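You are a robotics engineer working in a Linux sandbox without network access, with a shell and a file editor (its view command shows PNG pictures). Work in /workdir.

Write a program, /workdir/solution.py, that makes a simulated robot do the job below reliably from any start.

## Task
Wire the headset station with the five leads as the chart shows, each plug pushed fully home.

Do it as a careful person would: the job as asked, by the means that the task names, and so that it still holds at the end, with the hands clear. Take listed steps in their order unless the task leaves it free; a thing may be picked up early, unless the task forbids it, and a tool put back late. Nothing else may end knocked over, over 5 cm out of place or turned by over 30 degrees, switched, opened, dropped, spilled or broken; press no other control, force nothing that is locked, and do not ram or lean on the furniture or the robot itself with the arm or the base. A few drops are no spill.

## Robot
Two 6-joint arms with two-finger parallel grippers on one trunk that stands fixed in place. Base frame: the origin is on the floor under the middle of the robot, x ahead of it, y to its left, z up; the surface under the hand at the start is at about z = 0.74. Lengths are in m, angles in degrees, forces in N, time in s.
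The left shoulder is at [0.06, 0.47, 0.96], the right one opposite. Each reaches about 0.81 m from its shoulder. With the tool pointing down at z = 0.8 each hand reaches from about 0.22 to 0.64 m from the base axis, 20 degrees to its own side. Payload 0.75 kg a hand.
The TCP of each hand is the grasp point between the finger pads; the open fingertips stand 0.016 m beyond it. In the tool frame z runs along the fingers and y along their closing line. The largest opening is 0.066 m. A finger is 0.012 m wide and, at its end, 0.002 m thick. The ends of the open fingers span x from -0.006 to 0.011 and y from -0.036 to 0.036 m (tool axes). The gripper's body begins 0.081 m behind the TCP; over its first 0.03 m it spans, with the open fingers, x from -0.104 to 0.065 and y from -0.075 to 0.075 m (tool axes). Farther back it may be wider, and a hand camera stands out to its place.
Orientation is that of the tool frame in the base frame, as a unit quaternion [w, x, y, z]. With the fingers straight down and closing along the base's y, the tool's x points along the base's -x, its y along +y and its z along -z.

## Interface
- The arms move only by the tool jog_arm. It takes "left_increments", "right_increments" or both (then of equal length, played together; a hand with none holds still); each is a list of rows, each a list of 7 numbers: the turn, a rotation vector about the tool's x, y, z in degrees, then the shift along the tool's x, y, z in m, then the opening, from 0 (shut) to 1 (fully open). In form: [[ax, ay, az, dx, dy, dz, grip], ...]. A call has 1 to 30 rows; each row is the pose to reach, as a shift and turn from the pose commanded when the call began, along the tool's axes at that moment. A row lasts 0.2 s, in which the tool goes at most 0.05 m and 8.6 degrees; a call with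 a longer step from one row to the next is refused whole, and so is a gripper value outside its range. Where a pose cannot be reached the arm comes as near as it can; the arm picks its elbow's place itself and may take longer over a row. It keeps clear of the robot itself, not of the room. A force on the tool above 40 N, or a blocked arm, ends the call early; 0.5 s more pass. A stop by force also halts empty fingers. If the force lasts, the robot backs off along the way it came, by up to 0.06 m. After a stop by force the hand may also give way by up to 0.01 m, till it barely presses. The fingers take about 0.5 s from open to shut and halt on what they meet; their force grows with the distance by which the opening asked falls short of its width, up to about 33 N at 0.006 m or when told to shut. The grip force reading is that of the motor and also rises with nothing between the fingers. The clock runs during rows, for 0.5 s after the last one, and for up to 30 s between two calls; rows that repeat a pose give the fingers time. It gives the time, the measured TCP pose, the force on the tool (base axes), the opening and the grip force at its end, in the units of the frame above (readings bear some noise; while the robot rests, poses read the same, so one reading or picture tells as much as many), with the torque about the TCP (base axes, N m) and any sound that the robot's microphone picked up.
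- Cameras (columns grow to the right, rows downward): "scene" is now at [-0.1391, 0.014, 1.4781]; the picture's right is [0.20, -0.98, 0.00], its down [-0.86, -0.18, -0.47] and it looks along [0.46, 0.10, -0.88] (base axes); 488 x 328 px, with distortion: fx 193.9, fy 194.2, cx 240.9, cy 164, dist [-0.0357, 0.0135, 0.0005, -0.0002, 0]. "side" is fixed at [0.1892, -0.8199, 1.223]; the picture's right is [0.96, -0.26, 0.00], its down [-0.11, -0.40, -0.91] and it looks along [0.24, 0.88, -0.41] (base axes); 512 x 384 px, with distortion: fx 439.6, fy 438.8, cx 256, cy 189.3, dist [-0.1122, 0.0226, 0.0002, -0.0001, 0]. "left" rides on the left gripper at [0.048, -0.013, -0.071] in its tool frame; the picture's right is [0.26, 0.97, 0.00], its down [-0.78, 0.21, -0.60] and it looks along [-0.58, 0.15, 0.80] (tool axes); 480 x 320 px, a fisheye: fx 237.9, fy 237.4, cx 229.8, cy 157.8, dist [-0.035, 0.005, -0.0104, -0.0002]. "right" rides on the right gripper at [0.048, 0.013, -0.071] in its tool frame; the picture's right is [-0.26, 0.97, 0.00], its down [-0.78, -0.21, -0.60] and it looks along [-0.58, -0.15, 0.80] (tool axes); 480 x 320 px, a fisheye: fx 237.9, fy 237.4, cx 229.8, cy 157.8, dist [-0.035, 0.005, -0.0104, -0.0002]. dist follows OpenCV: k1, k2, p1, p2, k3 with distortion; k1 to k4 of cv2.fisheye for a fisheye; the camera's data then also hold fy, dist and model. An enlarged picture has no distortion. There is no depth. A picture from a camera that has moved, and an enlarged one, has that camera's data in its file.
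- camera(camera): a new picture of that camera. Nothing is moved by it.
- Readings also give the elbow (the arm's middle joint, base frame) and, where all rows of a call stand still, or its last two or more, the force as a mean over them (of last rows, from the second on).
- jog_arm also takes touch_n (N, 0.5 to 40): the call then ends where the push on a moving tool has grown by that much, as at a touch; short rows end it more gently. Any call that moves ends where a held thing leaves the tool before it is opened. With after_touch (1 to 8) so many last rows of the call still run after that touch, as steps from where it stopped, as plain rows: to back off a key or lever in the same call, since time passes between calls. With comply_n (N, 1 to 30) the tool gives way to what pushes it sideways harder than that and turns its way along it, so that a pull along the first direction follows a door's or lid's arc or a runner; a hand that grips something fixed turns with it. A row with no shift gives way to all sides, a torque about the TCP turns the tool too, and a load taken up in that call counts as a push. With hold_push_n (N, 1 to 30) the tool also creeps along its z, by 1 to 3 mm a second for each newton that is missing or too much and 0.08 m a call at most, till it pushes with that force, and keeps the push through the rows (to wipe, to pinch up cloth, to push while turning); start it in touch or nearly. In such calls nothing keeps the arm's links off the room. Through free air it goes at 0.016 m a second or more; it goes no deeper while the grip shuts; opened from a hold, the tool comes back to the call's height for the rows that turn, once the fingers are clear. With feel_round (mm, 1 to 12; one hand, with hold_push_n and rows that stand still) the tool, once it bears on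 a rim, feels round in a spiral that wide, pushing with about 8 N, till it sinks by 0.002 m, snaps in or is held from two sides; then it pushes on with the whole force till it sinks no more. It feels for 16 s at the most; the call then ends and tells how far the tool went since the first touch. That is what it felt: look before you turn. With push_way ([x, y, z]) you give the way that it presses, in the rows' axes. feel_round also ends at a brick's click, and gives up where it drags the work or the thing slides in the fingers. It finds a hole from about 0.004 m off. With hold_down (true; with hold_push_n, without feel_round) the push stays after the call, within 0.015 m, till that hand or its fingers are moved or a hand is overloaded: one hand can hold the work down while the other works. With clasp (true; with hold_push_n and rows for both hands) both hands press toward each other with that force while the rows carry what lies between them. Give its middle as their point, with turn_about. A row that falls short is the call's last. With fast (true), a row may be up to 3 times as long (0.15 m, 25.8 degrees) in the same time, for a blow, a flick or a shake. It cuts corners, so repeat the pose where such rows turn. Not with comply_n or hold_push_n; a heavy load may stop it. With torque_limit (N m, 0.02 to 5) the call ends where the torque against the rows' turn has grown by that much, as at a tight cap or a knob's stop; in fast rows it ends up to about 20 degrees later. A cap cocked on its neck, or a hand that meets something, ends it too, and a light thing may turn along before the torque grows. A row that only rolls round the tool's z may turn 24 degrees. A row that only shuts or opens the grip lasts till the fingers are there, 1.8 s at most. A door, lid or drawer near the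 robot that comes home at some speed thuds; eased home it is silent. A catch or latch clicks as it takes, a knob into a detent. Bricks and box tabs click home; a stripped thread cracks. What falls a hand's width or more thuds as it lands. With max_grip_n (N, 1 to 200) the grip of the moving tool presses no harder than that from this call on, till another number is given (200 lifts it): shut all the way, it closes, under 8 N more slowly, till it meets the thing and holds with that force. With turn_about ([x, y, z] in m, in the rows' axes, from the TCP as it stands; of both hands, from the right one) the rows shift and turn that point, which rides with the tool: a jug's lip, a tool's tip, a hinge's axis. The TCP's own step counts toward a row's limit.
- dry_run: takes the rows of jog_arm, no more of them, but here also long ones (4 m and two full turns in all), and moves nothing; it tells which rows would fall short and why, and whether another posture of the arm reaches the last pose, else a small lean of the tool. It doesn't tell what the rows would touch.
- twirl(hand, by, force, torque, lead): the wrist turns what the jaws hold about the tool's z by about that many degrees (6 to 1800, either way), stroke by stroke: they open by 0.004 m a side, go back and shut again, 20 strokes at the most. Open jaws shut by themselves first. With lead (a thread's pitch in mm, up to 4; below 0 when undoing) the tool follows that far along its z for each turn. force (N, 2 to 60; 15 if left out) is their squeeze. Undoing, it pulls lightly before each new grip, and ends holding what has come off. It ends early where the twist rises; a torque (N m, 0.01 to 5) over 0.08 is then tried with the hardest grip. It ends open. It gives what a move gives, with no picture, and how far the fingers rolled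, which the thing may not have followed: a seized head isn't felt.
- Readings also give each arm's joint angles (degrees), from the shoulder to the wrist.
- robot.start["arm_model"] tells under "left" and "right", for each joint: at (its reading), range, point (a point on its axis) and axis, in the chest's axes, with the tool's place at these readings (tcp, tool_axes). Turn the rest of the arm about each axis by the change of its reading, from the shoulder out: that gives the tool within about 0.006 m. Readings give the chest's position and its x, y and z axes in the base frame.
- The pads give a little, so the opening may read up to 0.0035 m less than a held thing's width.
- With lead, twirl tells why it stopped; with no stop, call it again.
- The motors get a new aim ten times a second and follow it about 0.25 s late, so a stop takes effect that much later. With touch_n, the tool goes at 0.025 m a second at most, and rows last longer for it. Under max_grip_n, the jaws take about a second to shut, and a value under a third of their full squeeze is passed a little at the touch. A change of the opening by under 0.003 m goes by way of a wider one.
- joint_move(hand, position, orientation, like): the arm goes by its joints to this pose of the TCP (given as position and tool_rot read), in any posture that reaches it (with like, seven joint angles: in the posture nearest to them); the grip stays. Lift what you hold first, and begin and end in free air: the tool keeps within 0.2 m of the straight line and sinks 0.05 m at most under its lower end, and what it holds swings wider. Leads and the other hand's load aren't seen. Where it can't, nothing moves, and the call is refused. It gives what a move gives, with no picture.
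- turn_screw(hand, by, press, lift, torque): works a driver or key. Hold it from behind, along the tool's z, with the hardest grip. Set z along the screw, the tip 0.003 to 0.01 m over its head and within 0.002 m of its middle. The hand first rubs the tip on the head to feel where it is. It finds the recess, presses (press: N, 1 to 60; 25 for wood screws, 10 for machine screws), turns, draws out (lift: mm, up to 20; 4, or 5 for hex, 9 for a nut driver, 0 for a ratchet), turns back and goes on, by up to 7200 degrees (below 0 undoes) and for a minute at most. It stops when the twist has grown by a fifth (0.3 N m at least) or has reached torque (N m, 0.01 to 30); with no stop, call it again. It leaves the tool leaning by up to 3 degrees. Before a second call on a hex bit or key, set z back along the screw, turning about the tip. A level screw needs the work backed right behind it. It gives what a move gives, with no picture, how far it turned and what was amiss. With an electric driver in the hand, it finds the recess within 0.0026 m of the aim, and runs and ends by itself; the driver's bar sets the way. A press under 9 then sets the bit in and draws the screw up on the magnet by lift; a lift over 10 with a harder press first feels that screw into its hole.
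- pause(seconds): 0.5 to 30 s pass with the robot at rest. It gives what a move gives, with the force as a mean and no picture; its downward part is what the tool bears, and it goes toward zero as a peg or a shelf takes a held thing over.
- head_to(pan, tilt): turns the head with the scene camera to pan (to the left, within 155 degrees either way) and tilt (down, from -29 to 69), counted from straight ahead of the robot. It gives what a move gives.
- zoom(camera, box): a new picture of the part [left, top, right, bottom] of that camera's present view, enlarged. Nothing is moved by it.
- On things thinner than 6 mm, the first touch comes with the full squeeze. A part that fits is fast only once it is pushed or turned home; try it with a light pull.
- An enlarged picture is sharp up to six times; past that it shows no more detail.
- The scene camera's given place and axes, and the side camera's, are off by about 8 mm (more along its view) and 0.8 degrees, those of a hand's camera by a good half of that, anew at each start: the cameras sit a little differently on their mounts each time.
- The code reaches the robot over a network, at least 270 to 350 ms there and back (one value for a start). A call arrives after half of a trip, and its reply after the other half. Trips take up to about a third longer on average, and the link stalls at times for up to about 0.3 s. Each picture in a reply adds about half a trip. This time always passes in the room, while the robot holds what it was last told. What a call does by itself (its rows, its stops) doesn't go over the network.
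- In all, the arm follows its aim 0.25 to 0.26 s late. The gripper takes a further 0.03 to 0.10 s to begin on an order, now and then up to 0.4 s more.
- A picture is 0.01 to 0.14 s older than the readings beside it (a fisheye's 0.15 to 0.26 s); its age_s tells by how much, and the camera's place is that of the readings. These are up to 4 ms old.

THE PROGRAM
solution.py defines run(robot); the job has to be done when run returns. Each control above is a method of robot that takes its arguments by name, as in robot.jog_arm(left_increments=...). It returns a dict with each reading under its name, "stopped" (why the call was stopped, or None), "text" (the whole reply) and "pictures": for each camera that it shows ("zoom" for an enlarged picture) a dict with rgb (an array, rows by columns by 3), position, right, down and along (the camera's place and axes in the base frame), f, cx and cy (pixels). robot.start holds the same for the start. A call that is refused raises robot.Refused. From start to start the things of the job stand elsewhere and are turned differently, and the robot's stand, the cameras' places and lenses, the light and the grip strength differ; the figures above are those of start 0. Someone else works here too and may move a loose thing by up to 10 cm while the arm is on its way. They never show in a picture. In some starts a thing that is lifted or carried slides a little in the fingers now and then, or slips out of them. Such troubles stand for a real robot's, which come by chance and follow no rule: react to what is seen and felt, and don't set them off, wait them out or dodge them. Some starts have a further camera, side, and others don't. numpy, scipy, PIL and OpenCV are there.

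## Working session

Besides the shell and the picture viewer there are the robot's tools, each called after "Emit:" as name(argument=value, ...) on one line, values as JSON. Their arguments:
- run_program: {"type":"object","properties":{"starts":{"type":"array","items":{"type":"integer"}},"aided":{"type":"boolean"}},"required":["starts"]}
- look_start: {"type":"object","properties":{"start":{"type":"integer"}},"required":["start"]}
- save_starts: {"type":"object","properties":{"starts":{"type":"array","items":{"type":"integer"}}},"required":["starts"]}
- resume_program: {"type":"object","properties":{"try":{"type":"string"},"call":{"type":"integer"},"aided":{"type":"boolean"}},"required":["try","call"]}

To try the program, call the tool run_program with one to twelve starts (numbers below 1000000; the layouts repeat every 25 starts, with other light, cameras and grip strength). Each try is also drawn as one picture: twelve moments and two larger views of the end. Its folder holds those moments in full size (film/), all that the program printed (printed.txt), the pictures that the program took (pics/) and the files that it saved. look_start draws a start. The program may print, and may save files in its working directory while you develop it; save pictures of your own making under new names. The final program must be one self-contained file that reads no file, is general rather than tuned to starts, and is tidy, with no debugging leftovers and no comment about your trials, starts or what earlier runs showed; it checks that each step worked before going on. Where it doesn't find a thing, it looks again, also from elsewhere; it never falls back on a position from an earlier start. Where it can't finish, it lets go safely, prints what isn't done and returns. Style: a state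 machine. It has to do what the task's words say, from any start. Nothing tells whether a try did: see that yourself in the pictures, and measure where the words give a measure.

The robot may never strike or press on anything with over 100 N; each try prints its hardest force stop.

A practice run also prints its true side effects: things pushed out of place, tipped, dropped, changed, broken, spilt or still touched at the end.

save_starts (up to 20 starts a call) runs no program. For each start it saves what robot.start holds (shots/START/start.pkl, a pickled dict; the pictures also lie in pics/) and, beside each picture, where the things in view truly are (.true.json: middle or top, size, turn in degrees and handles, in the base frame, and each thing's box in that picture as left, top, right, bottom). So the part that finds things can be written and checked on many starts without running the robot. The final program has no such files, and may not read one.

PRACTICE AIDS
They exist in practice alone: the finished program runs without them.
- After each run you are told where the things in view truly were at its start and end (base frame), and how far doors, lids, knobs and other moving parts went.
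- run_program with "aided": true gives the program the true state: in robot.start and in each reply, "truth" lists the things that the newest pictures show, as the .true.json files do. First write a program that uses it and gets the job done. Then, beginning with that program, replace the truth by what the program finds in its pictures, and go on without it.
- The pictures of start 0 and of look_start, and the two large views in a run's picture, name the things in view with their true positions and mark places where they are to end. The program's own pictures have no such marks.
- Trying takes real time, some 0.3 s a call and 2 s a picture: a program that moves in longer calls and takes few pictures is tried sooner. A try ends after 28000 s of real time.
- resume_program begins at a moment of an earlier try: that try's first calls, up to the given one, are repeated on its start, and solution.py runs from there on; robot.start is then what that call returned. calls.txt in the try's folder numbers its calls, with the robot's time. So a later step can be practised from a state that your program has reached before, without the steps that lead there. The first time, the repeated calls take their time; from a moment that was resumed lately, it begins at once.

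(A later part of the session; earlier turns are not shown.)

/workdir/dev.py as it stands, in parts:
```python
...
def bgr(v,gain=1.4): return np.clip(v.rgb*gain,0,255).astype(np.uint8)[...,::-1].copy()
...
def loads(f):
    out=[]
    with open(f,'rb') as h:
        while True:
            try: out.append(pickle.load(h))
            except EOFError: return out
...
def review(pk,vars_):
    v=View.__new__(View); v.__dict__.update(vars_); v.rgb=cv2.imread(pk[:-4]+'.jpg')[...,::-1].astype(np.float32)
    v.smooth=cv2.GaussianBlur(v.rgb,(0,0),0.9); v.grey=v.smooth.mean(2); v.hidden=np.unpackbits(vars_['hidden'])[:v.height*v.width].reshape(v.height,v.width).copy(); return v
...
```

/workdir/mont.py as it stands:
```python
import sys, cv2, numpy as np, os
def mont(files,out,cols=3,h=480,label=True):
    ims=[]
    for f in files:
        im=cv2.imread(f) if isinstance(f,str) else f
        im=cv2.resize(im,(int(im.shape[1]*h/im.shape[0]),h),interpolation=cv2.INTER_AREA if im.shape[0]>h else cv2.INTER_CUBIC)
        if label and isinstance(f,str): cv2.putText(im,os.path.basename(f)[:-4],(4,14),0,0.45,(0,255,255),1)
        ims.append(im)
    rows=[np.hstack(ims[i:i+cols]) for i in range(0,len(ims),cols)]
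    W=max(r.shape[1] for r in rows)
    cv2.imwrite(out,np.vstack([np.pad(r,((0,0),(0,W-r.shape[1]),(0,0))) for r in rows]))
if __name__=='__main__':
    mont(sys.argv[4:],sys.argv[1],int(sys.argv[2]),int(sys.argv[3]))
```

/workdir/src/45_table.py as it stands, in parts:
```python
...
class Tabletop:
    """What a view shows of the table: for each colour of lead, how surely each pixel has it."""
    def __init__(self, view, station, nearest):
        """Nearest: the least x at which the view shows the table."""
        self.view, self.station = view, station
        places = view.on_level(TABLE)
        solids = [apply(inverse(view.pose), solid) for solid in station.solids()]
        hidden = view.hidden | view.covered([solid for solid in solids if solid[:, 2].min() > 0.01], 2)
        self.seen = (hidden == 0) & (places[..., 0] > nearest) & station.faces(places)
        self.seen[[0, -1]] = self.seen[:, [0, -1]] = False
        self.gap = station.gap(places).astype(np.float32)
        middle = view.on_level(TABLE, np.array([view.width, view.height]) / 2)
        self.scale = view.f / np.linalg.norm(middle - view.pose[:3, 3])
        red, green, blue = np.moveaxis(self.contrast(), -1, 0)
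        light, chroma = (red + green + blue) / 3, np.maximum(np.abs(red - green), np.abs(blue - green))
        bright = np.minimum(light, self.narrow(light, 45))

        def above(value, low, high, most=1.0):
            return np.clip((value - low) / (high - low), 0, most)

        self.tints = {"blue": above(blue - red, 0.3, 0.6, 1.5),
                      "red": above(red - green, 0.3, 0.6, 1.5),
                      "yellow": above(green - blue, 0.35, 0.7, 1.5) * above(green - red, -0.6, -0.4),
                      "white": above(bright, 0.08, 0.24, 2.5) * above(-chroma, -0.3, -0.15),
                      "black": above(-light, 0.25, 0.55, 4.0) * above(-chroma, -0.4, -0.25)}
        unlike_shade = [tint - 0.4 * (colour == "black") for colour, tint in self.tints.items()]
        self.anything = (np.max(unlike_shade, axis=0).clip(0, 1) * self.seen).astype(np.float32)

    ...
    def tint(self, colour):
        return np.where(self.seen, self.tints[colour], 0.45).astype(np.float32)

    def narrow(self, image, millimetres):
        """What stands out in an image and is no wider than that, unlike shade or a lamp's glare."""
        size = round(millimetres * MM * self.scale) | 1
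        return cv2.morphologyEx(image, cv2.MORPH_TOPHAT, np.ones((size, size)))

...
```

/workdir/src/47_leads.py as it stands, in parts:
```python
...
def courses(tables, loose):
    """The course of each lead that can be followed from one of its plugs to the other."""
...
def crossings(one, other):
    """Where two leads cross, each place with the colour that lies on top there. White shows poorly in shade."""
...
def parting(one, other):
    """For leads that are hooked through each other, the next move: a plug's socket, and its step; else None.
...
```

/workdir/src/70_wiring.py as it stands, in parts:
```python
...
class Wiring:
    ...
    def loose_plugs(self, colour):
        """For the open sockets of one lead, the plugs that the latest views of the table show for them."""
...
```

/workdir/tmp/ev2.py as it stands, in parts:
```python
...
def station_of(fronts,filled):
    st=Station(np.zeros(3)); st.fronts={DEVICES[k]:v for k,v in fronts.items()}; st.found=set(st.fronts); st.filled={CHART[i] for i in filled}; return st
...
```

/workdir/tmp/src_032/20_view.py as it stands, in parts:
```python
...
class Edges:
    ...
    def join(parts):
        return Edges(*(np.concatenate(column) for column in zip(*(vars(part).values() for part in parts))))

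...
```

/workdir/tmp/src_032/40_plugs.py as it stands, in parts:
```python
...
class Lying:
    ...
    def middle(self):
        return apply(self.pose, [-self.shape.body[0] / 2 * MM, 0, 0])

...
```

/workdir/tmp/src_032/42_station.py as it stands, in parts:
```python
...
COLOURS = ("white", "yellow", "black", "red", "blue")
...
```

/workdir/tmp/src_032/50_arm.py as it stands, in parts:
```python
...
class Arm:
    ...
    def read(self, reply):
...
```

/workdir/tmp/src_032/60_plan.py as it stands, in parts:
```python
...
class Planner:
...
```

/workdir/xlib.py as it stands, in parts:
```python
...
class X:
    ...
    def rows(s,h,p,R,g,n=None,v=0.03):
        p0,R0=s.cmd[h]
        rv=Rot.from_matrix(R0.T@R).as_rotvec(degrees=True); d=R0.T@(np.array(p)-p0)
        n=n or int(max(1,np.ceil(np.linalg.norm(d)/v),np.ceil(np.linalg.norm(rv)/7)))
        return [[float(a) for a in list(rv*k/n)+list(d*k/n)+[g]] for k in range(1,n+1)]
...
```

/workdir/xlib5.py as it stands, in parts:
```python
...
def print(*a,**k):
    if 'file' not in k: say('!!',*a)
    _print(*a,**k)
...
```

```bash
cd /workdir && cat src/47_leads.py; cat src/20_view.py
```

```text
# ---------------------------------------------------------------------------------------------
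# Following the leads, to find those that are hooked through each other
# ---------------------------------------------------------------------------------------------

GRID = 1.5 * MM
PLATFORM_EDGE = 0.222     # nearer to the robot than this, the head can't see the table
ELBOW_ROOM = 0.042        # between the middles of plugs that are put down side by side


@dataclass
class Course:
    """A loose lead: its plugs, the points that it runs through, and how plainly it shows at each."""
    colour: str
    plugs: dict
    points: np.ndarray
    plain: np.ndarray


def cheapest_way(cost, start, end):
    """The flat indices of the cheapest way through a grid of costs, from one cell to another."""
    index, steps = np.arange(cost.size).reshape(cost.shape), []
    for one, other, length in ((index[1:], index[:-1], 1), (index[:, 1:], index[:, :-1], 1),
                               (index[1:, 1:], index[:-1, :-1], 1.41), (index[1:, :-1], index[:-1, 1:], 1.41)):
        steps.append(np.stack([length * (cost.flat[one] + cost.flat[other]), one, other]).reshape(3, -1))
    weights, *cells = np.hstack(steps)
    graph = sparse.csr_matrix((weights, np.array(cells, int)), (cost.size, cost.size))
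    _, onward = sparse.csgraph.dijkstra(graph, False, end, True)
    way = [start]
    while way[-1] != end:
        way.append(onward[way[-1]])
    return way


def courses(tables, loose):
    """The course of each lead that can be followed from one of its plugs to the other."""
    ys = [lying.middle[1] for lying in loose.values()] or [0]
    places = np.dstack(np.meshgrid(np.arange(PLATFORM_EDGE - 0.004, 0.54, GRID),
                                   np.arange(min(ys) - 0.15, max(ys) + 0.15, GRID), TABLE + 3 * MM))
    plain = {colour: np.max([table.strands_at(colour, places) for table in tables], axis=0)
             for colour in tables[0].tints}
    plain = {colour: np.minimum(own / max(np.percentile(own, 99.8), 0.25), 1) for colour, own in plain.items()}
    bare, found = 1 - np.max(list(plain.values()), axis=0), []
    for colour, own in plain.items():
        plugs = {socket: lying for socket, lying in loose.items() if socket.colour == colour}
        if len(plugs) < 2:
            continue
        ends = [levelled(lying.pose @ ahead(-lying.shape.body[0] - BOOT[0])) for lying in plugs.values()]
        along, across, _ = np.moveaxis(apply(inverse(levelled(np.mean(ends, axis=0))), places), -1, 0)
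        short_cut = (along > -0.07) & (np.abs(across) < GRID)
        cost = np.where(places[..., 0] < PLATFORM_EDGE, 4, 1 + (1 - own) ** 2 * (14 + 60 * bare)) + 1000 * short_cut
        way = cheapest_way(cost, *(np.linalg.norm(places - end[:3, 3], axis=2).argmin() for end in ends))
        course = Course(colour, plugs, places.reshape(-1, 3)[way], own.flat[way])
        if np.linalg.norm(np.diff(course.points, axis=0), axis=1).sum() < 0.5 and course.plain.mean() > 0.5:
            found.append(course)
    return found


def crossings(one, other):
    """Where two leads cross, each place with the colour that lies on top there. White shows poorly in shade."""
    apart = np.linalg.norm(one.points[:, None] - other.points, axis=2)
    count, labels = cv2.connectedComponents((apart < 1.5 * GRID).astype(np.uint8))
    found = []
    for label in range(1, count):
        indices = np.nonzero(labels == label)
        plain = {course.colour: course.plain[own].min() for course, own in zip((one, other), indices)}
        if min(plain.values()) < 0.4:
            top = max(plain, key=lambda colour: plain[colour] + 0.5 * (colour == "white"))
            found.append((one.points[indices[0]].mean(axis=0), top))
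    return found


def parting(one, other):
    """For leads that are hooked through each other, the next move: a plug's socket, and its step; else None.

    Their four plugs fan out from the crossings. Of the two inner ones, the upper is lifted over the lower,
    once for each crossing. Before that, room is made between the lower and the outer one beyond it.
    """
    crossed, plugs = crossings(one, other), one.plugs | other.plugs
    if len(crossed) != 1 and len({top for _, top in crossed}) < 2:
        return None
    centre = np.mean([place for place, _ in crossed], axis=0)
    spokes = {socket: complex(*(lying.middle - centre)[:2]) for socket, lying in plugs.items()}
    fan = sorted(plugs, key=lambda socket: np.angle(spokes[socket]))
    if fan[1].colour == fan[2].colour:
        return None
    inner = np.array([plugs[socket].middle for socket in fan[1:3]])
    _, top = min(crossed, key=lambda crossing: np.linalg.norm(inner - crossing[0], axis=1).sum())
    _, upper, lower, outer = fan if fan[1].colour == top else fan[::-1]
    radius, slots = (abs(spokes[lower]) + abs(spokes[outer])) / 2, min(len(crossed), 2) + 1
    if radius < 0.07:
        return None
    span, gap = (np.angle(spokes[socket] / spokes[outer]) for socket in (upper, lower))
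    room = min(ELBOW_ROOM / radius, abs(span) / (slots + 1)) * np.sign(span)
    if abs(room) * radius < 0.7 * ELBOW_ROOM:
        socket, swing = outer, span - (slots + 1) * ELBOW_ROOM / radius * np.sign(span)
    elif gap / room < slots - 0.5:
        socket, swing = lower, slots * room
    else:
        socket, swing = upper, gap * (slots - 1) / slots
    bearing = turn("z", math.degrees(np.angle(spokes[outer]) + swing))
    return socket, pose((centre + radius * bearing[:, 0] - plugs[socket].middle) * [1, 1, 0], bearing)
# ---------------------------------------------------------------------------------------------
# Pictures, and fitting a model's edges to them
# ---------------------------------------------------------------------------------------------

EDGE_NOISE = 2.0      # pixels; generous, as neighbouring edge points err together
FAINT = 2.6           # levels a pixel; a weaker edge may be the picture's grain


class View:
    """An enlarged picture. Points are given to it in its own frame: right, down, along."""

    def __init__(self, picture):
        self.rgb = np.asarray(picture["rgb"], np.float32)
        self.f, self.centre = float(picture["f"]), np.array([picture["cx"], picture["cy"]], float)
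        u, _, vt = np.linalg.svd(np.array([picture["right"], picture["down"], picture["along"]], float).T)
        self.pose = pose(picture["position"], u @ vt)
        self.height, self.width = self.rgb.shape[:2]
        self.smooth = cv2.GaussianBlur(self.rgb, (0, 0), 0.9)
        self.grey = self.smooth.mean(axis=2)
        self.hidden = np.zeros((self.height, self.width), np.uint8)

    def project(self, points):
        return self.f * points[..., :2] / np.maximum(points[..., 2:], 1e-3) + self.centre

    def ray(self, pixels):
        flat = (np.asarray(pixels, float) - self.centre) / self.f
        return np.concatenate([flat, np.ones(flat.shape[:-1] + (1,))], axis=-1)

    def pixels_of(self, points):
        """Where points of the base frame appear."""
        return self.project(apply(inverse(self.pose), points))

    def on_level(self, height, pixels=None):
        """The points of the base frame that pixels show on a level plane; by default, of all pixels."""
        if pixels is None:
            pixels = np.stack(np.meshgrid(np.arange(self.width), np.arange(self.height)), axis=-1)
        rays = self.ray(pixels) @ self.pose[:3, :3].T
        return self.pose[:3, 3] + rays * (height - self.pose[2, 3]) / np.minimum(rays[..., 2:], -1e-3)

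    def hull(self, points):
        """The indices of those points that make their outline."""
        return cv2.convexHull(self.project(points).astype(np.float32), returnPoints=False)[:, 0]

    def covered(self, solids, margin=0):
        """A mask of what the convex solids cover, widened by a margin in pixels."""
        mask = np.zeros_like(self.hidden)
        for points in solids:
            corners = np.round(np.clip(self.project(points)[self.hull(points)], -2e4, 2e4)).astype(np.int32)
            cv2.fillConvexPoly(mask, corners, 1)
            if margin >= 1:
                cv2.polylines(mask, [corners], True, 1, int(2 * margin))
        return mask

    @contextlib.contextmanager
    def hiding(self, solids, margin):
        """For a while, what these solids cover is left out of every fit."""
        before, self.hidden = self.hidden, self.hidden | self.covered(solids, margin)
        yield
        self.hidden = before

    def visible(self, pixels, hidden=None):
        hidden = self.hidden if hidden is None else hidden
        u, v = np.round(np.clip(pixels, -1e4, 1e4)).astype(int).reshape(-1, 2).T
        inside = (u >= 3) & (v >= 3) & (u < self.width - 3) & (v < self.height - 3)
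        inside[inside] = hidden[v[inside], u[inside]] == 0
        return inside.reshape(pixels.shape[:-1])


def sample(image, pixels):
    grid = np.asarray(pixels, np.float32)
    return cv2.remap(image, grid[..., 0], grid[..., 1], cv2.INTER_LINEAR, borderMode=cv2.BORDER_REPLICATE)


@dataclass
class Edges:
    """Points on a model's edges, each with the edge's direction and a direction across it."""
    points: np.ndarray
    along: np.ndarray
    across: np.ndarray
    sign: np.ndarray      # 1 or -1: the picture's value rises or falls across the edge; 0: either
    weight: np.ndarray

    def only(self, keep):
        return Edges(*(part[keep] for part in vars(self).values()))

    @staticmethod
    def join(parts):
        return Edges(*(np.concatenate(column) for column in zip(*(vars(part).values() for part in parts))))

    @staticmethod
    def around(corners, spacing, across, sign, weight=1.0):
        """The edges of a closed polygon; across(points, along) tells the way across each."""
        sides = np.roll(corners, -1, axis=0) - corners
        ends = np.cumsum(np.linalg.norm(sides, axis=1))
        marks = np.arange(spacing / 2, max(ends[-1], spacing), spacing)
        side = np.minimum(np.searchsorted(ends, marks), len(ends) - 1)
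        along = unit(sides[side])
        points = corners[side] + sides[side] - along * (ends[side] - marks)[:, None]
        ones = np.ones(len(points))
        return Edges(points, along, across(points, along), sign * ones, weight * ones)


@dataclass
class Fit:
    pose: np.ndarray      # the model in the view's frame
    share: float          # of the edge points in view, the share that lies on an edge
    count: int            # how many those are
    sigma: np.ndarray     # how well the picture alone fixes the pose
    contrast: float = 0.0     # of the edges, in levels a pixel


def seek_edges(view, image, placed, edges, reach):
    """Looks across each edge for the picture's own. Returns pixels, normals, offsets and contrasts."""
    points = apply(placed, edges.points)
    pixels = view.project(points)
    tangent = unit(view.project(points + 1e-4 * edges.along @ placed[:3, :3].T) - pixels)
    normal = tangent[:, ::-1] * [1, -1]
    side = view.project(points + 1e-4 * edges.across @ placed[:3, :3].T) - pixels
    normal *= np.where((normal * side).sum(axis=1) < 0, -1, 1)[:, None]
    steps = np.arange(-math.ceil(reach) - 2, math.ceil(reach) + 3)
    scan = pixels[:, None] + steps[None, :, None] * normal[:, None]
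    profile = sum(sample(image, scan + shift * tangent[:, None]) for shift in (-2, 0, 2)) / 3
    slope = (profile[:, 2:] - profile[:, :-2]) / 2
    if slope.ndim == 3:
        signed = slope[..., 0] * edges.sign[:, None]
        either = np.linalg.norm(slope, axis=2)
        slope = np.where(edges.sign[:, None] == 0, either, np.where(signed > 0, either, 0))
    else:
        slope = np.where(edges.sign[:, None] == 0, np.abs(slope), slope * edges.sign[:, None])
    before, here, after, offsets = slope[:, :-2], slope[:, 1:-1], slope[:, 2:], steps[2:-2]
    peaks = (here >= before) & (here > after) & view.visible(scan[:, 2:-2])
    score = np.where(peaks, np.maximum(here, 0), 0) * np.exp(-0.5 * (offsets / (0.7 * reach)) ** 2)
    rows, best = np.arange(len(score)), score.argmax(axis=1)
    before, here, after = before[rows, best], here[rows, best], after[rows, best]
    fine = 0.5 * (before - after) / np.minimum(before - 2 * here + after, -1e-6)
    return pixels, normal, offsets[best] + np.clip(fine, -1, 1), np.where(score[rows, best] > 0, here, 0)


def fit_edges(view, image, model, start, expected, sigma, reaches):
    """Moves a model from a start onto the picture's edges, drawn toward an expected pose.

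    model(pose) gives its Edges; sigma is the doubt of the expected pose in the model's own axes;
    reaches are how far to look in each round, in metres at the model.
    """
    placed, fit = start, Fit(start, 0.0, 0, np.full(6, np.inf))
    for reach in reaches:
        edges = model(placed)
        edges = edges.only(view.visible(view.project(apply(placed, edges.points))))
        if len(edges.points) < 12:
            return Fit(placed, 0.0, 0, np.full(6, np.inf))
        scale = view.f / np.median(apply(placed, edges.points)[:, 2])
        reach = max(reach * scale, 2.5)
        pixels, normal, offset, contrast = seek_edges(view, image, placed, edges, reach)
        targets = pixels + normal * offset[:, None]
        typical = max(np.percentile(contrast, 70), 1.0)
        trust = edges.weight * np.clip(contrast / (0.4 * typical), 0, 1) ** 2
        for tolerance in (0.6 * reach, 0.35 * reach, 0.25 * reach):
            points = apply(placed, edges.points)
            error = ((targets - view.project(points)) * normal).sum(axis=1)
            weight = trust / (1 + (error / max(tolerance, 0.7)) ** 2) ** 2
            depth = points[:, 2:]
            pull = view.f / depth * np.hstack([normal, -(normal * points[:, :2]).sum(axis=1, keepdims=True) / depth])
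            pull = pull @ placed[:3, :3]
            slopes = np.hstack([pull, np.cross(edges.points, pull)])
            information = slopes.T @ (slopes * weight[:, None]) / EDGE_NOISE ** 2
            drift = step_of(inverse(expected) @ placed)
            gradient = slopes.T @ (weight * error) / EDGE_NOISE ** 2 - drift / sigma ** 2
            placed = placed @ pose_of(np.linalg.solve(information + np.diag(sigma ** -2.0), gradient))
        error = ((targets - view.project(apply(placed, edges.points))) * normal).sum(axis=1)
        good = (np.abs(error) < max(1.2, 0.15 * MM * scale)) & (contrast > 0.2 * typical)
        covariance = np.linalg.inv(information + np.diag(spread(1000, 180) ** -2.0))
        share = float(np.average(good, weights=edges.weight))
        fit = Fit(placed, share, int(good.sum()), np.sqrt(np.diag(covariance)), float(np.median(contrast)))
    return fit


def outline(view, placed, solid, hidden, sign, weight=1.0, spacing=3.0):
    """The edges of a convex solid's outline, about every so many pixels, where no mask hides them."""
    seen = apply(placed, solid)
    order = view.hull(seen)
    eye, middle = inverse(placed)[:3, 3], solid.mean(axis=0)

    def outward(points, along):
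        across = unit(np.cross(points - eye, along))
        return across * np.sign(((points - middle) * across).sum(axis=1, keepdims=True))

    edges = Edges.around(solid[order], spacing * np.median(seen[:, 2]) / view.f, outward, sign, weight)
    return edges.only(view.visible(view.project(apply(placed, edges.points)), hidden))
```

```bash
cd /workdir && cat tmp/ev4.py; cat tmp/ev7.py; cat tmp/same.py; cat tmp/lights.py; python3 tmp/top.py 036_start111 0 8 -0.45 0.45
```

```text
# re-run see_lying on recorded hand views; compare with truth
import sys; sys.path.insert(0,'/workdir'); sys.path.insert(0,'/workdir/tmp')
from dev import *
from ev2 import station_of
from types import SimpleNamespace as NS
from multiprocessing import Pool
def shape_of(n,t): return PLUGS[n].shapes()[int(t)]
def one(f):
    recs=list(loads(f))
    tb=[r for r in recs if r[0]=='table']; ly=[r for r in recs if r[0]=='lying2']
    if not ly: return None
    _,v,a,truth=tb[0]; view=review(f,v); st=station_of(*a[:2]); _,_,(colour,shapes,thought,within),_=ly[0]
    W=Wiring.__new__(Wiring); W.station=st; W.socket=NS(colour=colour); W.lying=Lying(shape_of(*thought[:2]),thought[2],1.0)
    W.hands={'left':NS(look=lambda *a:view)}; W.plan=NS(hold=NS(side='left'))
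    t0=time.time(); tab=W.see_lying([shape_of(*s) for s in shapes],0,within); l=W.lying
    T=[t for t in truth or [] if 'plug' in t['name'] and t['name'].startswith(colour) and t['centre'][2]<0.762]
    m=apply(l.pose,[(l.shape.tip[0]-BOOT[0]-l.shape.body[0])/2*MM,0,0])
    if T:
        t=min(T,key=lambda t:np.linalg.norm(m-t['centre'])); d=(m-t['centre'])/MM; yaw=wrapped(heading(l.pose)-t['yaw']-90)
    else: d,yaw=np.full(3,999.),999
    return f,colour,tab is not None,l.shape.name+'*'*l.shape.tipped,l.score,d,yaw,time.time()-t0,l.pose
if __name__=='__main__':
    fs=[f for pat in sys.argv[1].split(',') for f in sorted(glob.glob('/workdir/runs/'+pat+'/v/*.pkl')) if 'sight_plug' in f or 'grasp' in f]
    if sys.argv[3:]: fs=[f for f in fs if any(k in f for k in sys.argv[3:])]
    with Pool(2) as p: R=[r for r in p.map(one,fs) if r]
    pickle.dump(R,open('/workdir/tmp/ev4_%s.pkl'%sys.argv[2],'wb'))
    for f,c,ok,n,s,d,yaw,dt,_ in R:
        if not ok or s<0.65 or np.linalg.norm(d[:2])>22 or min(abs(yaw),abs(abs(yaw)-180))>15 or sys.argv[3:]: print(f[14:-4],c,'OK' if ok else 'NO',n,'%.2f'%s,np.round(d),'%.0f'%yaw,'%.1fs'%dt)
    print(len(R),'no',sum(not r[2] for r in R),'mean t %.1f'%np.mean([r[7] for r in R]))
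import sys; sys.path.insert(0,'/workdir/tmp')
from top import *
from ev2 import station_of
from types import SimpleNamespace as NS
from multiprocessing import Pool
BGR={'blue':(255,255,0),'black':(0,255,0),'white':(255,0,255),'yellow':(255,0,0),'red':(255,255,255)}
def scene(pair):
    recs=[loads(f)[0] for f in pair]; st=station_of(*recs[0][2][:2])
    tabs=[Tabletop(review(f,r[1]),st,r[2][2]) for f,r in zip(pair,recs)]
    W=Wiring.__new__(Wiring); W.station=st; W.setbacks=Counter(); W.mirages=[]; W.planner=Planner(st); W.planner.tables=tabs
    cache='/workdir/tmp/cache/'+pair[0][14:].replace('/','_')
    if os.path.exists(cache): loose={CHART[i]:Lying(PLUGS[n].shapes()[t],P,s) for i,n,t,P,s in load(cache)}
    else:
        loose={s:l for c in COLOURS if W.open_sockets(c) for s,l in W.loose_plugs(c).items()}
        os.makedirs('/workdir/tmp/cache',exist_ok=True); pickle.dump([(CHART.index(s),l.shape.name,int(l.shape.tipped),l.pose,l.score) for s,l in loose.items()],open(cache,'wb'))
    return W,tabs,loose
def one(arg):
    run,k=arg; pair=surveys(run)[k]; W,tabs,loose=scene(pair); t0=time.time(); C={c.colour:c for c in courses(tabs,loose)}; dt=time.time()-t0
    K=760; im=top(pair,K,yr=(-0.4,0.47)); px=lambda p:(int((0.47-p[1])*K),int((0.56-p[0])*K))
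    for c,co in C.items():
        for p in co.points[::3]: cv2.circle(im,px(p),0,BGR[c],-1)
    txt=''
    for a,b in itertools.combinations(C,2):
        X=crossings(C[a],C[b])
        if X: txt+=f' {a}/{b}: '+','.join('%s(%.0f %.0f)'%(t,*p[:2]*1000) for p,t in X)
        for p,t in X: cv2.circle(im,px(p),6,BGR[t],1)
        m=parting(C[a],C[b])
        if m:
            l=loose[m[0]]; cv2.arrowedLine(im,px(l.middle),px(l.middle+m[1][:3,3]),(0,255,255),1); txt+=' MOVE %s %s %.0f'%(m[0].colour,(m[1][:2,3]*1000).round(),heading(m[1]))
    print(run,k,'%.1fs'%dt,'len',' '.join('%s%.2f/%.2f'%(k[:3],np.linalg.norm(np.diff(c.points,axis=0),axis=1).sum(),c.plain.mean()) for k,c in C.items()),txt,flush=True)
    return label(im,run)
if __name__=='__main__':
    runs=[f.split('/')[-1] for pat in sys.argv[1].split(',') for f in sorted(glob.glob('/workdir/runs/'+pat))]
    ks=list(map(int,sys.argv[2:])) or [0]
    with Pool(2) as p: ims=p.map(one,[(r,k) for r in runs for k in ks if k<len(surveys(r))],1)
    grid(ims[:15],3)
# old vs new code on saved data
import glob,sys,time,importlib.util,pickle,numpy as np,cv2
def mod(name,d):
    open(f'/workdir/tmp/{name}.py','w').write(''.join(open(f).read() for f in sorted(glob.glob(d+'/*.py'))))
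    sys.path.insert(0,'/workdir/tmp'); return __import__(name)
A=mod('old_m','/workdir/tmp/src_031'); B=mod('new_m','/workdir/src')
def loads(f):
    out=[]
    with open(f,'rb') as h:
        while True:
            try: out.append(pickle.load(h))
            except EOFError: return out
def table(M,f):
    for name,vars_,args,truth in loads(f):
        if name=='table': break
    v=M.View.__new__(M.View); v.__dict__.update(vars_); v.rgb=cv2.imread(f[:-4]+'.jpg')[...,::-1].astype(np.float32)
    v.smooth=cv2.GaussianBlur(v.rgb,(0,0),0.9); v.grey=v.smooth.mean(2); v.hidden=np.unpackbits(vars_['hidden'])[:v.height*v.width].reshape(v.height,v.width).copy()
    st=M.Station(np.array([.6,0,.77])); st.fronts={M.DEVICES[k]:x for k,x in args[0].items()}; st.filled={M.CHART[i] for i in args[1]}; st.found=set(st.fronts)
    return M.Tabletop(v,st,args[2])
from collections import Counter
for run in('031_start52','031_start49'):
  fs=sorted(glob.glob(f'/workdir/runs/{run}/v/*_s_survey.pkl'))
  for k in(0,2,14,22):
    for M in(A,B):
        T=[table(M,f) for f in fs[k:k+2]]
        W=M.Wiring.__new__(M.Wiring); W.station=T[0].station; W.planner=M.Planner(W.station); W.planner.tables=T
        W.setbacks=Counter(); W.relays=Counter(); W.evictions=Counter(); W.misses=Counter(); W.begun=set(); W.mirages=[]; W.partings=12; W.step=None
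        s=W.part() if k<4 else W.choose()
        l=T[0].measure(W.socket.colour,[W.lying],lambda l:l.score)
        print(k,s.__name__,W.socket,W.plan.hold,round(W.plan.cost,4),None if W.plan.spot is None else W.plan.spot[:2,3].round(4),round(l.score,4))
assert A.GLYPHS==B.GLYPHS
import sys,json; sys.path.insert(0,'/workdir')
from dev import *
R=[]
for d in glob.glob('/workdir/shots/*'):
    n=int(d.split('/')[-1]); p=load(d+'/start.pkl')['pictures']['scene']; v=View(p); P=v.on_level(TABLE)
    m=(P[...,0]>0.28)&(P[...,0]<0.45)&(np.abs(P[...,1])<0.4); g=cv2.medianBlur(np.asarray(p['rgb']),9).astype(float)
    hi=np.percentile(g[m].mean(1),92); col=np.median(g[m][g[m].mean(1)>np.percentile(g[m].mean(1),60)],axis=0)
    u,w=v.pixels_of(np.array([0.45,0,TABLE])).astype(int); im=np.asarray(p['rgb'])[max(w-60,0):w+60,u-110:u+110,::-1].copy()
    R.append((hi,np.log(col[2]/col[0]),n,im))
R.sort(key=lambda r:-r[0]); print(' '.join(f'{n}:{h:.0f}/{c:.2f}' for h,c,n,_ in R))
S=R[:16]+R[-4:]+sorted(R,key=lambda r:r[1])[:2]+sorted(R,key=lambda r:r[1])[-2:]
ims=[]
for h,c,n,im in S:
    im=cv2.resize(im,(480,262),interpolation=cv2.INTER_CUBIC); cv2.putText(im,f'{n} L{n%25} {h:.0f}',(4,18),0,0.7,(0,255,255),2); ims.append(im)
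cv2.imwrite('/workdir/tmp/m.png',np.vstack([np.hstack(ims[i:i+4]) for i in range(0,24,4)]))
```

View /workdir/tmp/m.png

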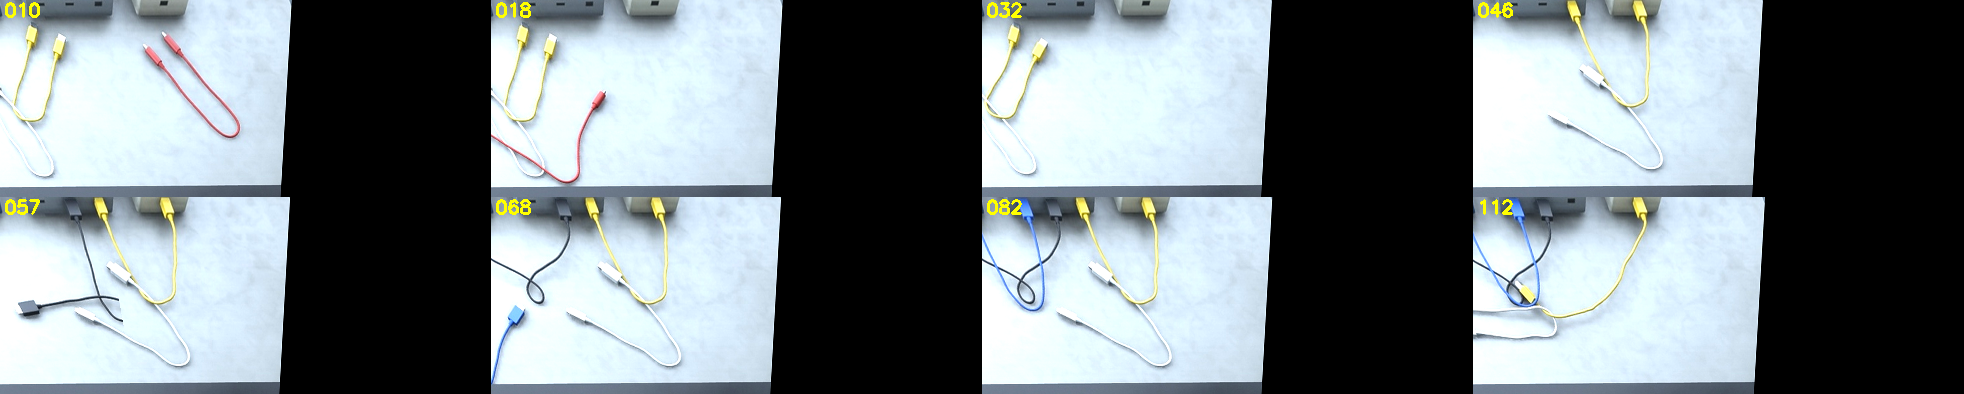

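```bash
cd /workdir && cat > tmp/g1.py <<'EOF'
import sys; sys.path.insert(0,'/workdir'); sys.path.insert(0,'/workdir/tmp')
from dev import *
from ev2 import station_of
def survey_tables(run):
    out=[]
    for f in sorted(glob.glob(f'/workdir/runs/{run}/v/*_s_survey.pkl')):
        recs=[r for r in loads(f) if r[0]=='table']
        if len(recs)==2:
            n=int(os.path.basename(f)[:3]); f0=os.path.dirname(f)+'/%03d_s_survey.pkl'%(n-1)
            out.append([(f0,recs[0]),(f,recs[1])])
        else:
            if out and len(out[-1])==1: out[-1].append((f,recs[0]))
            else: out.append([(f,recs[0])])
    return out
def tabs_of(pair):
    st=station_of(*pair[0][1][2][:2])
    return [Tabletop(review(f,r[1]),st,r[2][2]) for f,r in pair]
if __name__=='__main__':
    S=survey_tables(sys.argv[1]); rows=[]
    for k in map(int,sys.argv[2:]):
        T=tabs_of(S[k]); row=[]
        for t in T:
            row+= [bgr(t.view,1.0), cv2.cvtColor((t.tint('white').clip(0,2.5)*100).astype(np.uint8),cv2.COLOR_GRAY2BGR)]
            g=t.view.grey[t.seen]; print(k,np.percentile(g,[5,50,90,99,99.9]), t.view.smooth[t.seen].max(0))
        rows.append(np.hstack(row))
    cv2.imwrite('/workdir/tmp/m.png',np.vstack(rows))
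EOF
export OMP_NUM_THREADS=1 OPENBLAS_NUM_THREADS=1; python3 tmp/g1.py 036_start111 0 7 13
```

```text
0 [111.79 193.92 221.75 234.66 254.29] [254.9  254.98 254.97]
0 [118.15 191.62 216.53 235.69 254.2 ] [254.87 254.89 254.93]
7 [114.09 192.71 219.47 225.25 228.09] [251.85 254.25 254.31]
7 [125.41 189.73 217.46 226.98 254.16] [254.94 254.89 254.93]
13 [129.38 197.35 220.46 226.48 253.67] [254.82 254.89 254.78]
13 [122.58 187.09 214.66 230.65 253.96] [254.84 254.97 254.93]
```

View /workdir/tmp/m.png

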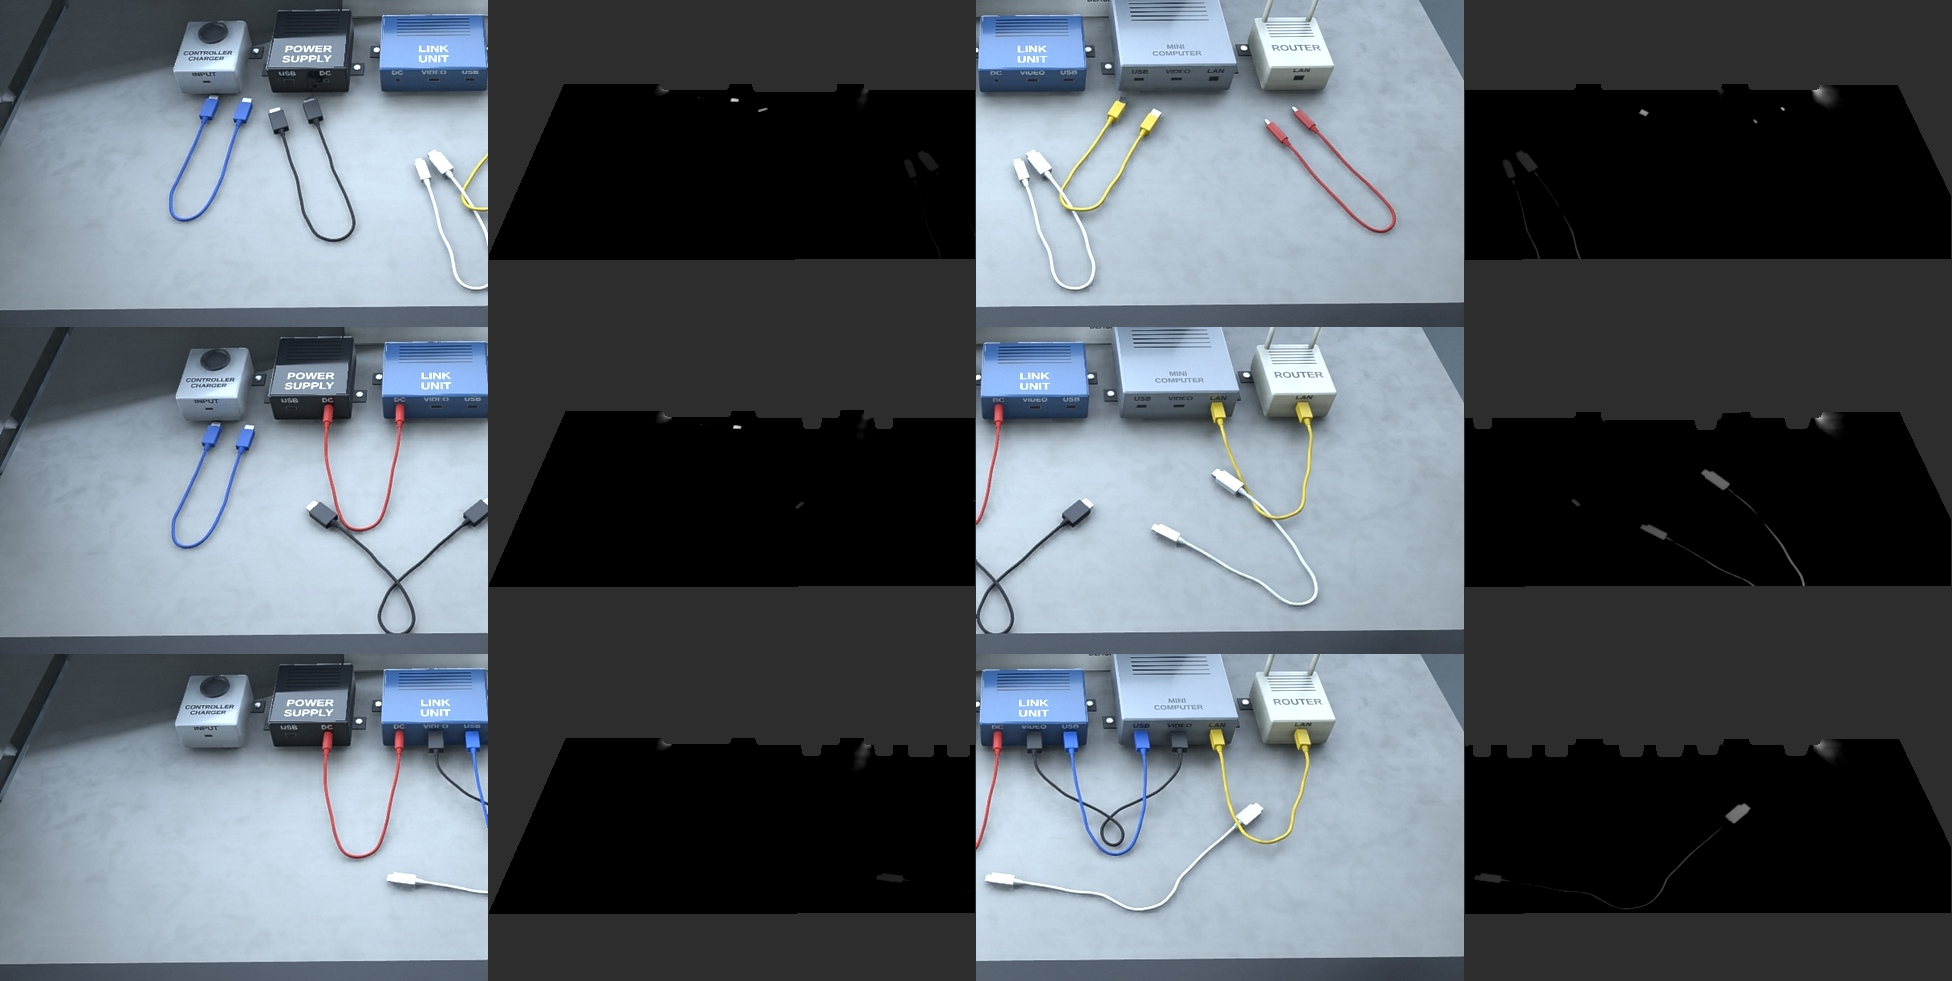

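```bash
cd /workdir && cp -r src tmp/src_036 && python3 - <<'EOF'
p='src/45_table.py'; s=open(p).read()
s=s.replace("""        bright = np.minimum(light, self.narrow(light, 45))
""","""        headroom = light + np.log(261 / (view.grey + 6))      # under glare, white clips at little above the table
        bright = np.minimum(light, self.narrow(light, 45)) * HEADROOM / np.clip(headroom, HEADROOM / 3, HEADROOM)
""")
s=s.replace("""# ---------------------------------------------------------------------------------------------

@functools.cache
def plug_probes""","""# ---------------------------------------------------------------------------------------------

HEADROOM = 0.35           # by this much, as a logarithm, a white lead is at least brighter than the table


@functools.cache
def plug_probes""")
open(p,'w').write(s)
EOF
export OMP_NUM_THREADS=1 OPENBLAS_NUM_THREADS=1; python3 tmp/g1.py 036_start111 0 7 13
```

```text
0 [111.79 193.92 221.75 234.66 254.29] [254.9  254.98 254.97]
0 [118.15 191.62 216.53 235.69 254.2 ] [254.87 254.89 254.93]
7 [114.09 192.71 219.47 225.25 228.09] [251.85 254.25 254.31]
7 [125.41 189.73 217.46 226.98 254.16] [254.94 254.89 254.93]
13 [129.38 197.35 220.46 226.48 253.67] [254.82 254.89 254.78]
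13 [122.58 187.09 214.66 230.65 253.96] [254.84 254.97 254.93]
```

View /workdir/tmp/m.png

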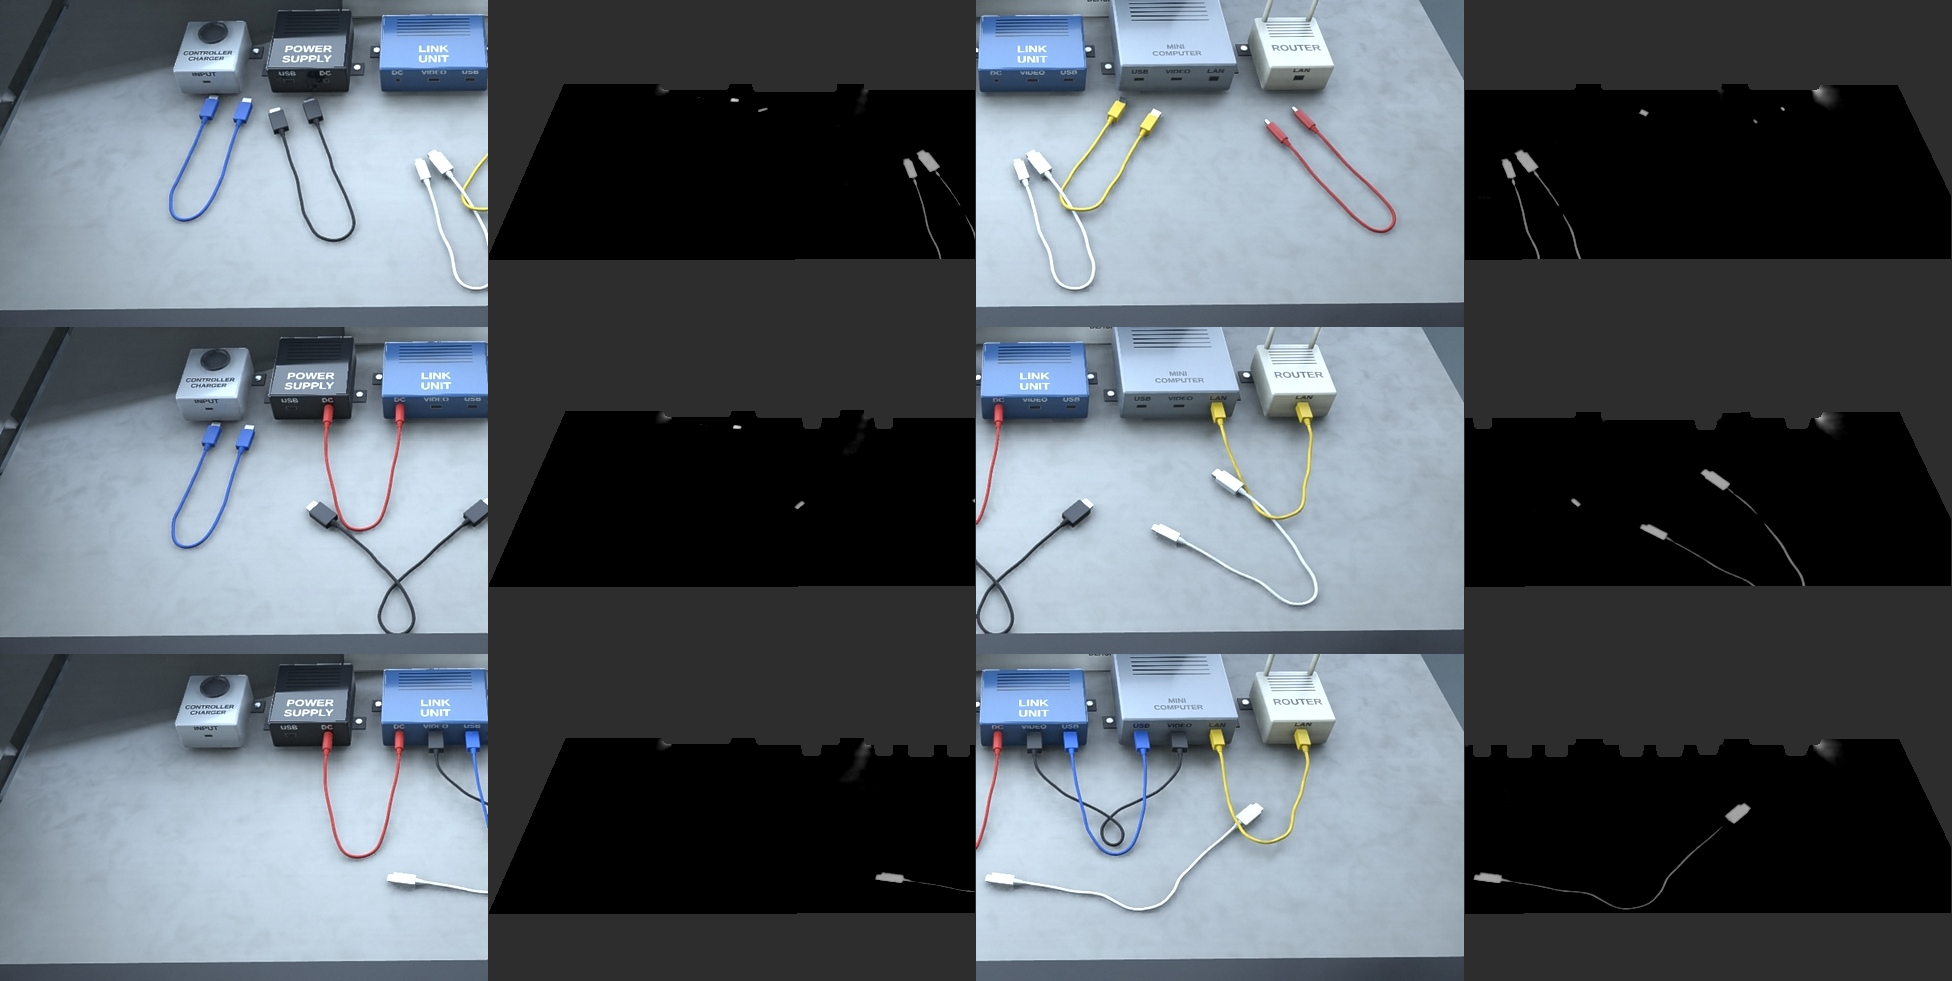

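```bash
cd /workdir && cat > tmp/g2.py <<'EOF'
import sys; sys.path.insert(0,'/workdir/tmp')
from g1 import *
from multiprocessing import Pool
import dev
def one(run):
    pair=survey_tables(run)[0]; txt=run
    if len(pair)<2: return run+' ?'
    for H in (1e-3,0.35):
        dev.HEADROOM=H
        if H<0.01: dev.HEADROOM=0.01
        tabs=tabs_of(pair); st=tabs[0].station
        W=Wiring.__new__(Wiring); W.station=st; W.setbacks=Counter(); W.mirages=[]; W.planner=Planner(st); W.planner.tables=tabs
        if H<0.01: others={s:l for c in COLOURS if c!='white' for s,l in W.loose_plugs(c).items()}
        white=W.loose_plugs('white'); loose=others|white
        C={c.colour:c for c in courses(tabs,loose)}
        txt+='\n   H%.2f '%H+' '.join('%s(%.0f %.0f %.2f)'%(l.shape.name,*l.middle[:2]*1000,l.score) for l in white.values())+' C:'+','.join(k[:3] for k in C)
        for a,b in itertools.combinations(C,2):
            X=crossings(C[a],C[b]); m=parting(C[a],C[b])
            if X: txt+=f' {a}/{b}: '+','.join(t for p,t in X)
            if m: txt+=' MOVE %s %s'%(m[0].colour,(m[1][:2,3]*1000).round())
    return txt
if __name__=='__main__':
    runs=[f.split('/')[-1] for pat in sys.argv[1].split(',') for f in sorted(glob.glob('/workdir/runs/'+pat))]
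    with Pool(2) as p:
        for t in p.imap(one,runs): print(t,flush=True)
EOF
export OMP_NUM_THREADS=1 OPENBLAS_NUM_THREADS=1; time python3 tmp/g2.py '036_*,031_*'
```

```text
036_start1017
   H0.00 USB-C(405 78 0.93) USB-A(400 31 0.93) C:blu,red,yel,whi,bla
   H0.35 USB-C(405 78 0.93) USB-A(400 31 0.93) C:blu,red,yel,whi,bla
036_start1022
   H0.00 USB-C(460 107 1.00) USB-A(480 62 1.00) C:blu,red,yel,whi,bla yellow/white: yellow,yellow
   H0.35 USB-C(460 107 1.00) USB-A(480 62 1.00) C:blu,red,yel,whi,bla yellow/white: yellow,yellow
036_start1029
   H0.00 USB-C(436 -72 1.00) USB-A(437 -119 0.97) C:blu,red,yel,whi,bla
   H0.35 USB-C(436 -72 1.00) USB-A(437 -119 0.97) C:blu,red,yel,whi,bla
036_start1074
   H0.00 USB-C(414 21 0.91) USB-A(399 -24 0.89) C:blu,red,yel,whi,bla white/black: white,black MOVE black [ 12. -78.]
   H0.35 USB-C(414 21 0.91) USB-A(399 -24 0.89) C:blu,red,yel,whi,bla white/black: white,black MOVE black [ 12. -78.]
036_start111
   H0.00 USB-C(521 -423 0.30) C:blu,red,yel,bla
   H0.35 USB-C(395 7 0.87) USB-A(406 -14 0.75) C:blu,red,yel,whi,bla yellow/white: white,yellow MOVE yellow [23. 75.]
036_start112
   H0.00 USB-C(352 81 1.00) USB-A(375 39 1.00) C:blu,red,yel,whi,bla
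   H0.35 USB-C(352 81 1.00) USB-A(375 39 1.00) C:blu,red,yel,whi,bla
036_start113
   H0.00 USB-C(453 28 1.00) USB-A(456 -20 1.00) C:blu,red,yel,whi,bla
   H0.35 USB-C(453 28 1.00) USB-A(456 -20 1.00) C:blu,red,yel,whi,bla
036_start114
   H0.00 USB-C(471 75 0.92) USB-A(479 28 0.93) C:blu,red,yel,whi,bla
   H0.35 USB-C(471 75 0.92) USB-A(479 28 0.93) C:blu,red,yel,whi,bla
036_start115
   H0.00 USB-C(442 -33 0.90) USB-A(452 -80 0.95) C:blu,red,yel,whi,bla
   H0.35 USB-C(442 -33 0.90) USB-A(452 -80 0.95) C:blu,red,yel,whi,bla
036_start116
   H0.00 USB-C(470 84 0.85) USB-A(454 39 0.89) C:blu,red,yel,whi,bla
   H0.35 USB-C(470 84 0.85) USB-A(454 39 0.89) C:blu,red,yel,whi,bla
036_start118
   H0.00 USB-C(438 55 0.88) USB-A(445 8 0.99) C:blu,red,yel,whi,bla
   H0.35 USB-C(438 55 0.88) USB-A(445 8 0.99) C:blu,red,yel,whi,bla
036_start119
   H0.00 USB-C(426 160 0.98) USB-A(429 112 0.93) C:blu,red,yel,whi,bla
   H0.35 USB-C(426 160 0.98) USB-A(429 112 0.93) C:blu,red,yel,whi,bla
031_start27
   H0.00 USB-C(416 -30 0.97) USB-A(400 -74 0.99) C:blu,red,yel,whi,bla red/yellow: yellow,red MOVE red [14. 76.] white/black: black,white MOVE white [14. 54.]
   H0.35 USB-C(416 -30 0.97) USB-A(400 -74 0.99) C:blu,red,yel,whi,bla red/yellow: yellow,red MOVE red [14. 76.] white/black: black,white MOVE white [14. 54.]
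031_start36
   H0.00 USB-C(395 10 1.00) USB-A(405 -14 0.97) C:blu,red,yel,whi,bla yellow/white: white,yellow MOVE yellow [21. 75.]
   H0.35 USB-C(395 10 1.00) USB-A(405 -14 0.97) C:blu,red,yel,whi,bla yellow/white: white,yellow MOVE yellow [21. 75.]
031_start49
   H0.00 USB-C(410 21 0.97) USB-A(395 -25 0.92) C:blu,red,yel,whi,bla white/black: white,black MOVE black [ 12. -77.]
   H0.35 USB-C(410 21 0.97) USB-A(395 -25 0.92) C:blu,red,yel,whi,bla white/black: white,black MOVE black [ 12. -77.]
031_start52
   H0.00 USB-C(419 -31 0.93) USB-A(401 -75 0.97) C:blu,red,yel,whi,bla red/yellow: yellow,red MOVE red [13. 76.] white/black: black,white MOVE white [13. 56.]
   H0.35 USB-C(419 -31 0.93) USB-A(401 -75 0.97) C:blu,red,yel,whi,bla red/yellow: yellow,red MOVE red [13. 76.] white/black: black,white MOVE white [13. 56.]
031_start73
   H0.00 USB-C(418 34 0.84) USB-A(394 -7 0.84) C:blu,red,yel,whi,bla white/black: black,white MOVE white [31. 71.]
   H0.35 USB-C(418 34 0.84) USB-A(394 -7 0.84) C:blu,red,yel,whi,bla white/black: black,white MOVE white [31. 71.]
031_start77
   H0.00 USB-C(420 -29 0.96) USB-A(405 -73 0.98) C:blu,red,yel,whi,bla red/yellow: yellow,red MOVE red [13. 76.] white/black: black,white MOVE white [15. 54.]
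   H0.35 USB-C(420 -29 0.96) USB-A(405 -73 0.98) C:blu,red,yel,whi,bla red/yellow: yellow,red MOVE red [13. 76.] white/black: black,white MOVE white [15. 54.]
031_start98
   H0.00 USB-C(419 35 0.80) USB-A(396 -6 0.80) C:blu,red,yel,whi,bla white/black: black,white MOVE white [32. 71.]
   H0.35 USB-C(419 35 0.80) USB-A(396 -6 0.80) C:blu,red,yel,whi,bla white/black: black,white MOVE white [32. 71.]
real	1m57.160s
user	3m26.401s
sys	0m17.989s
```

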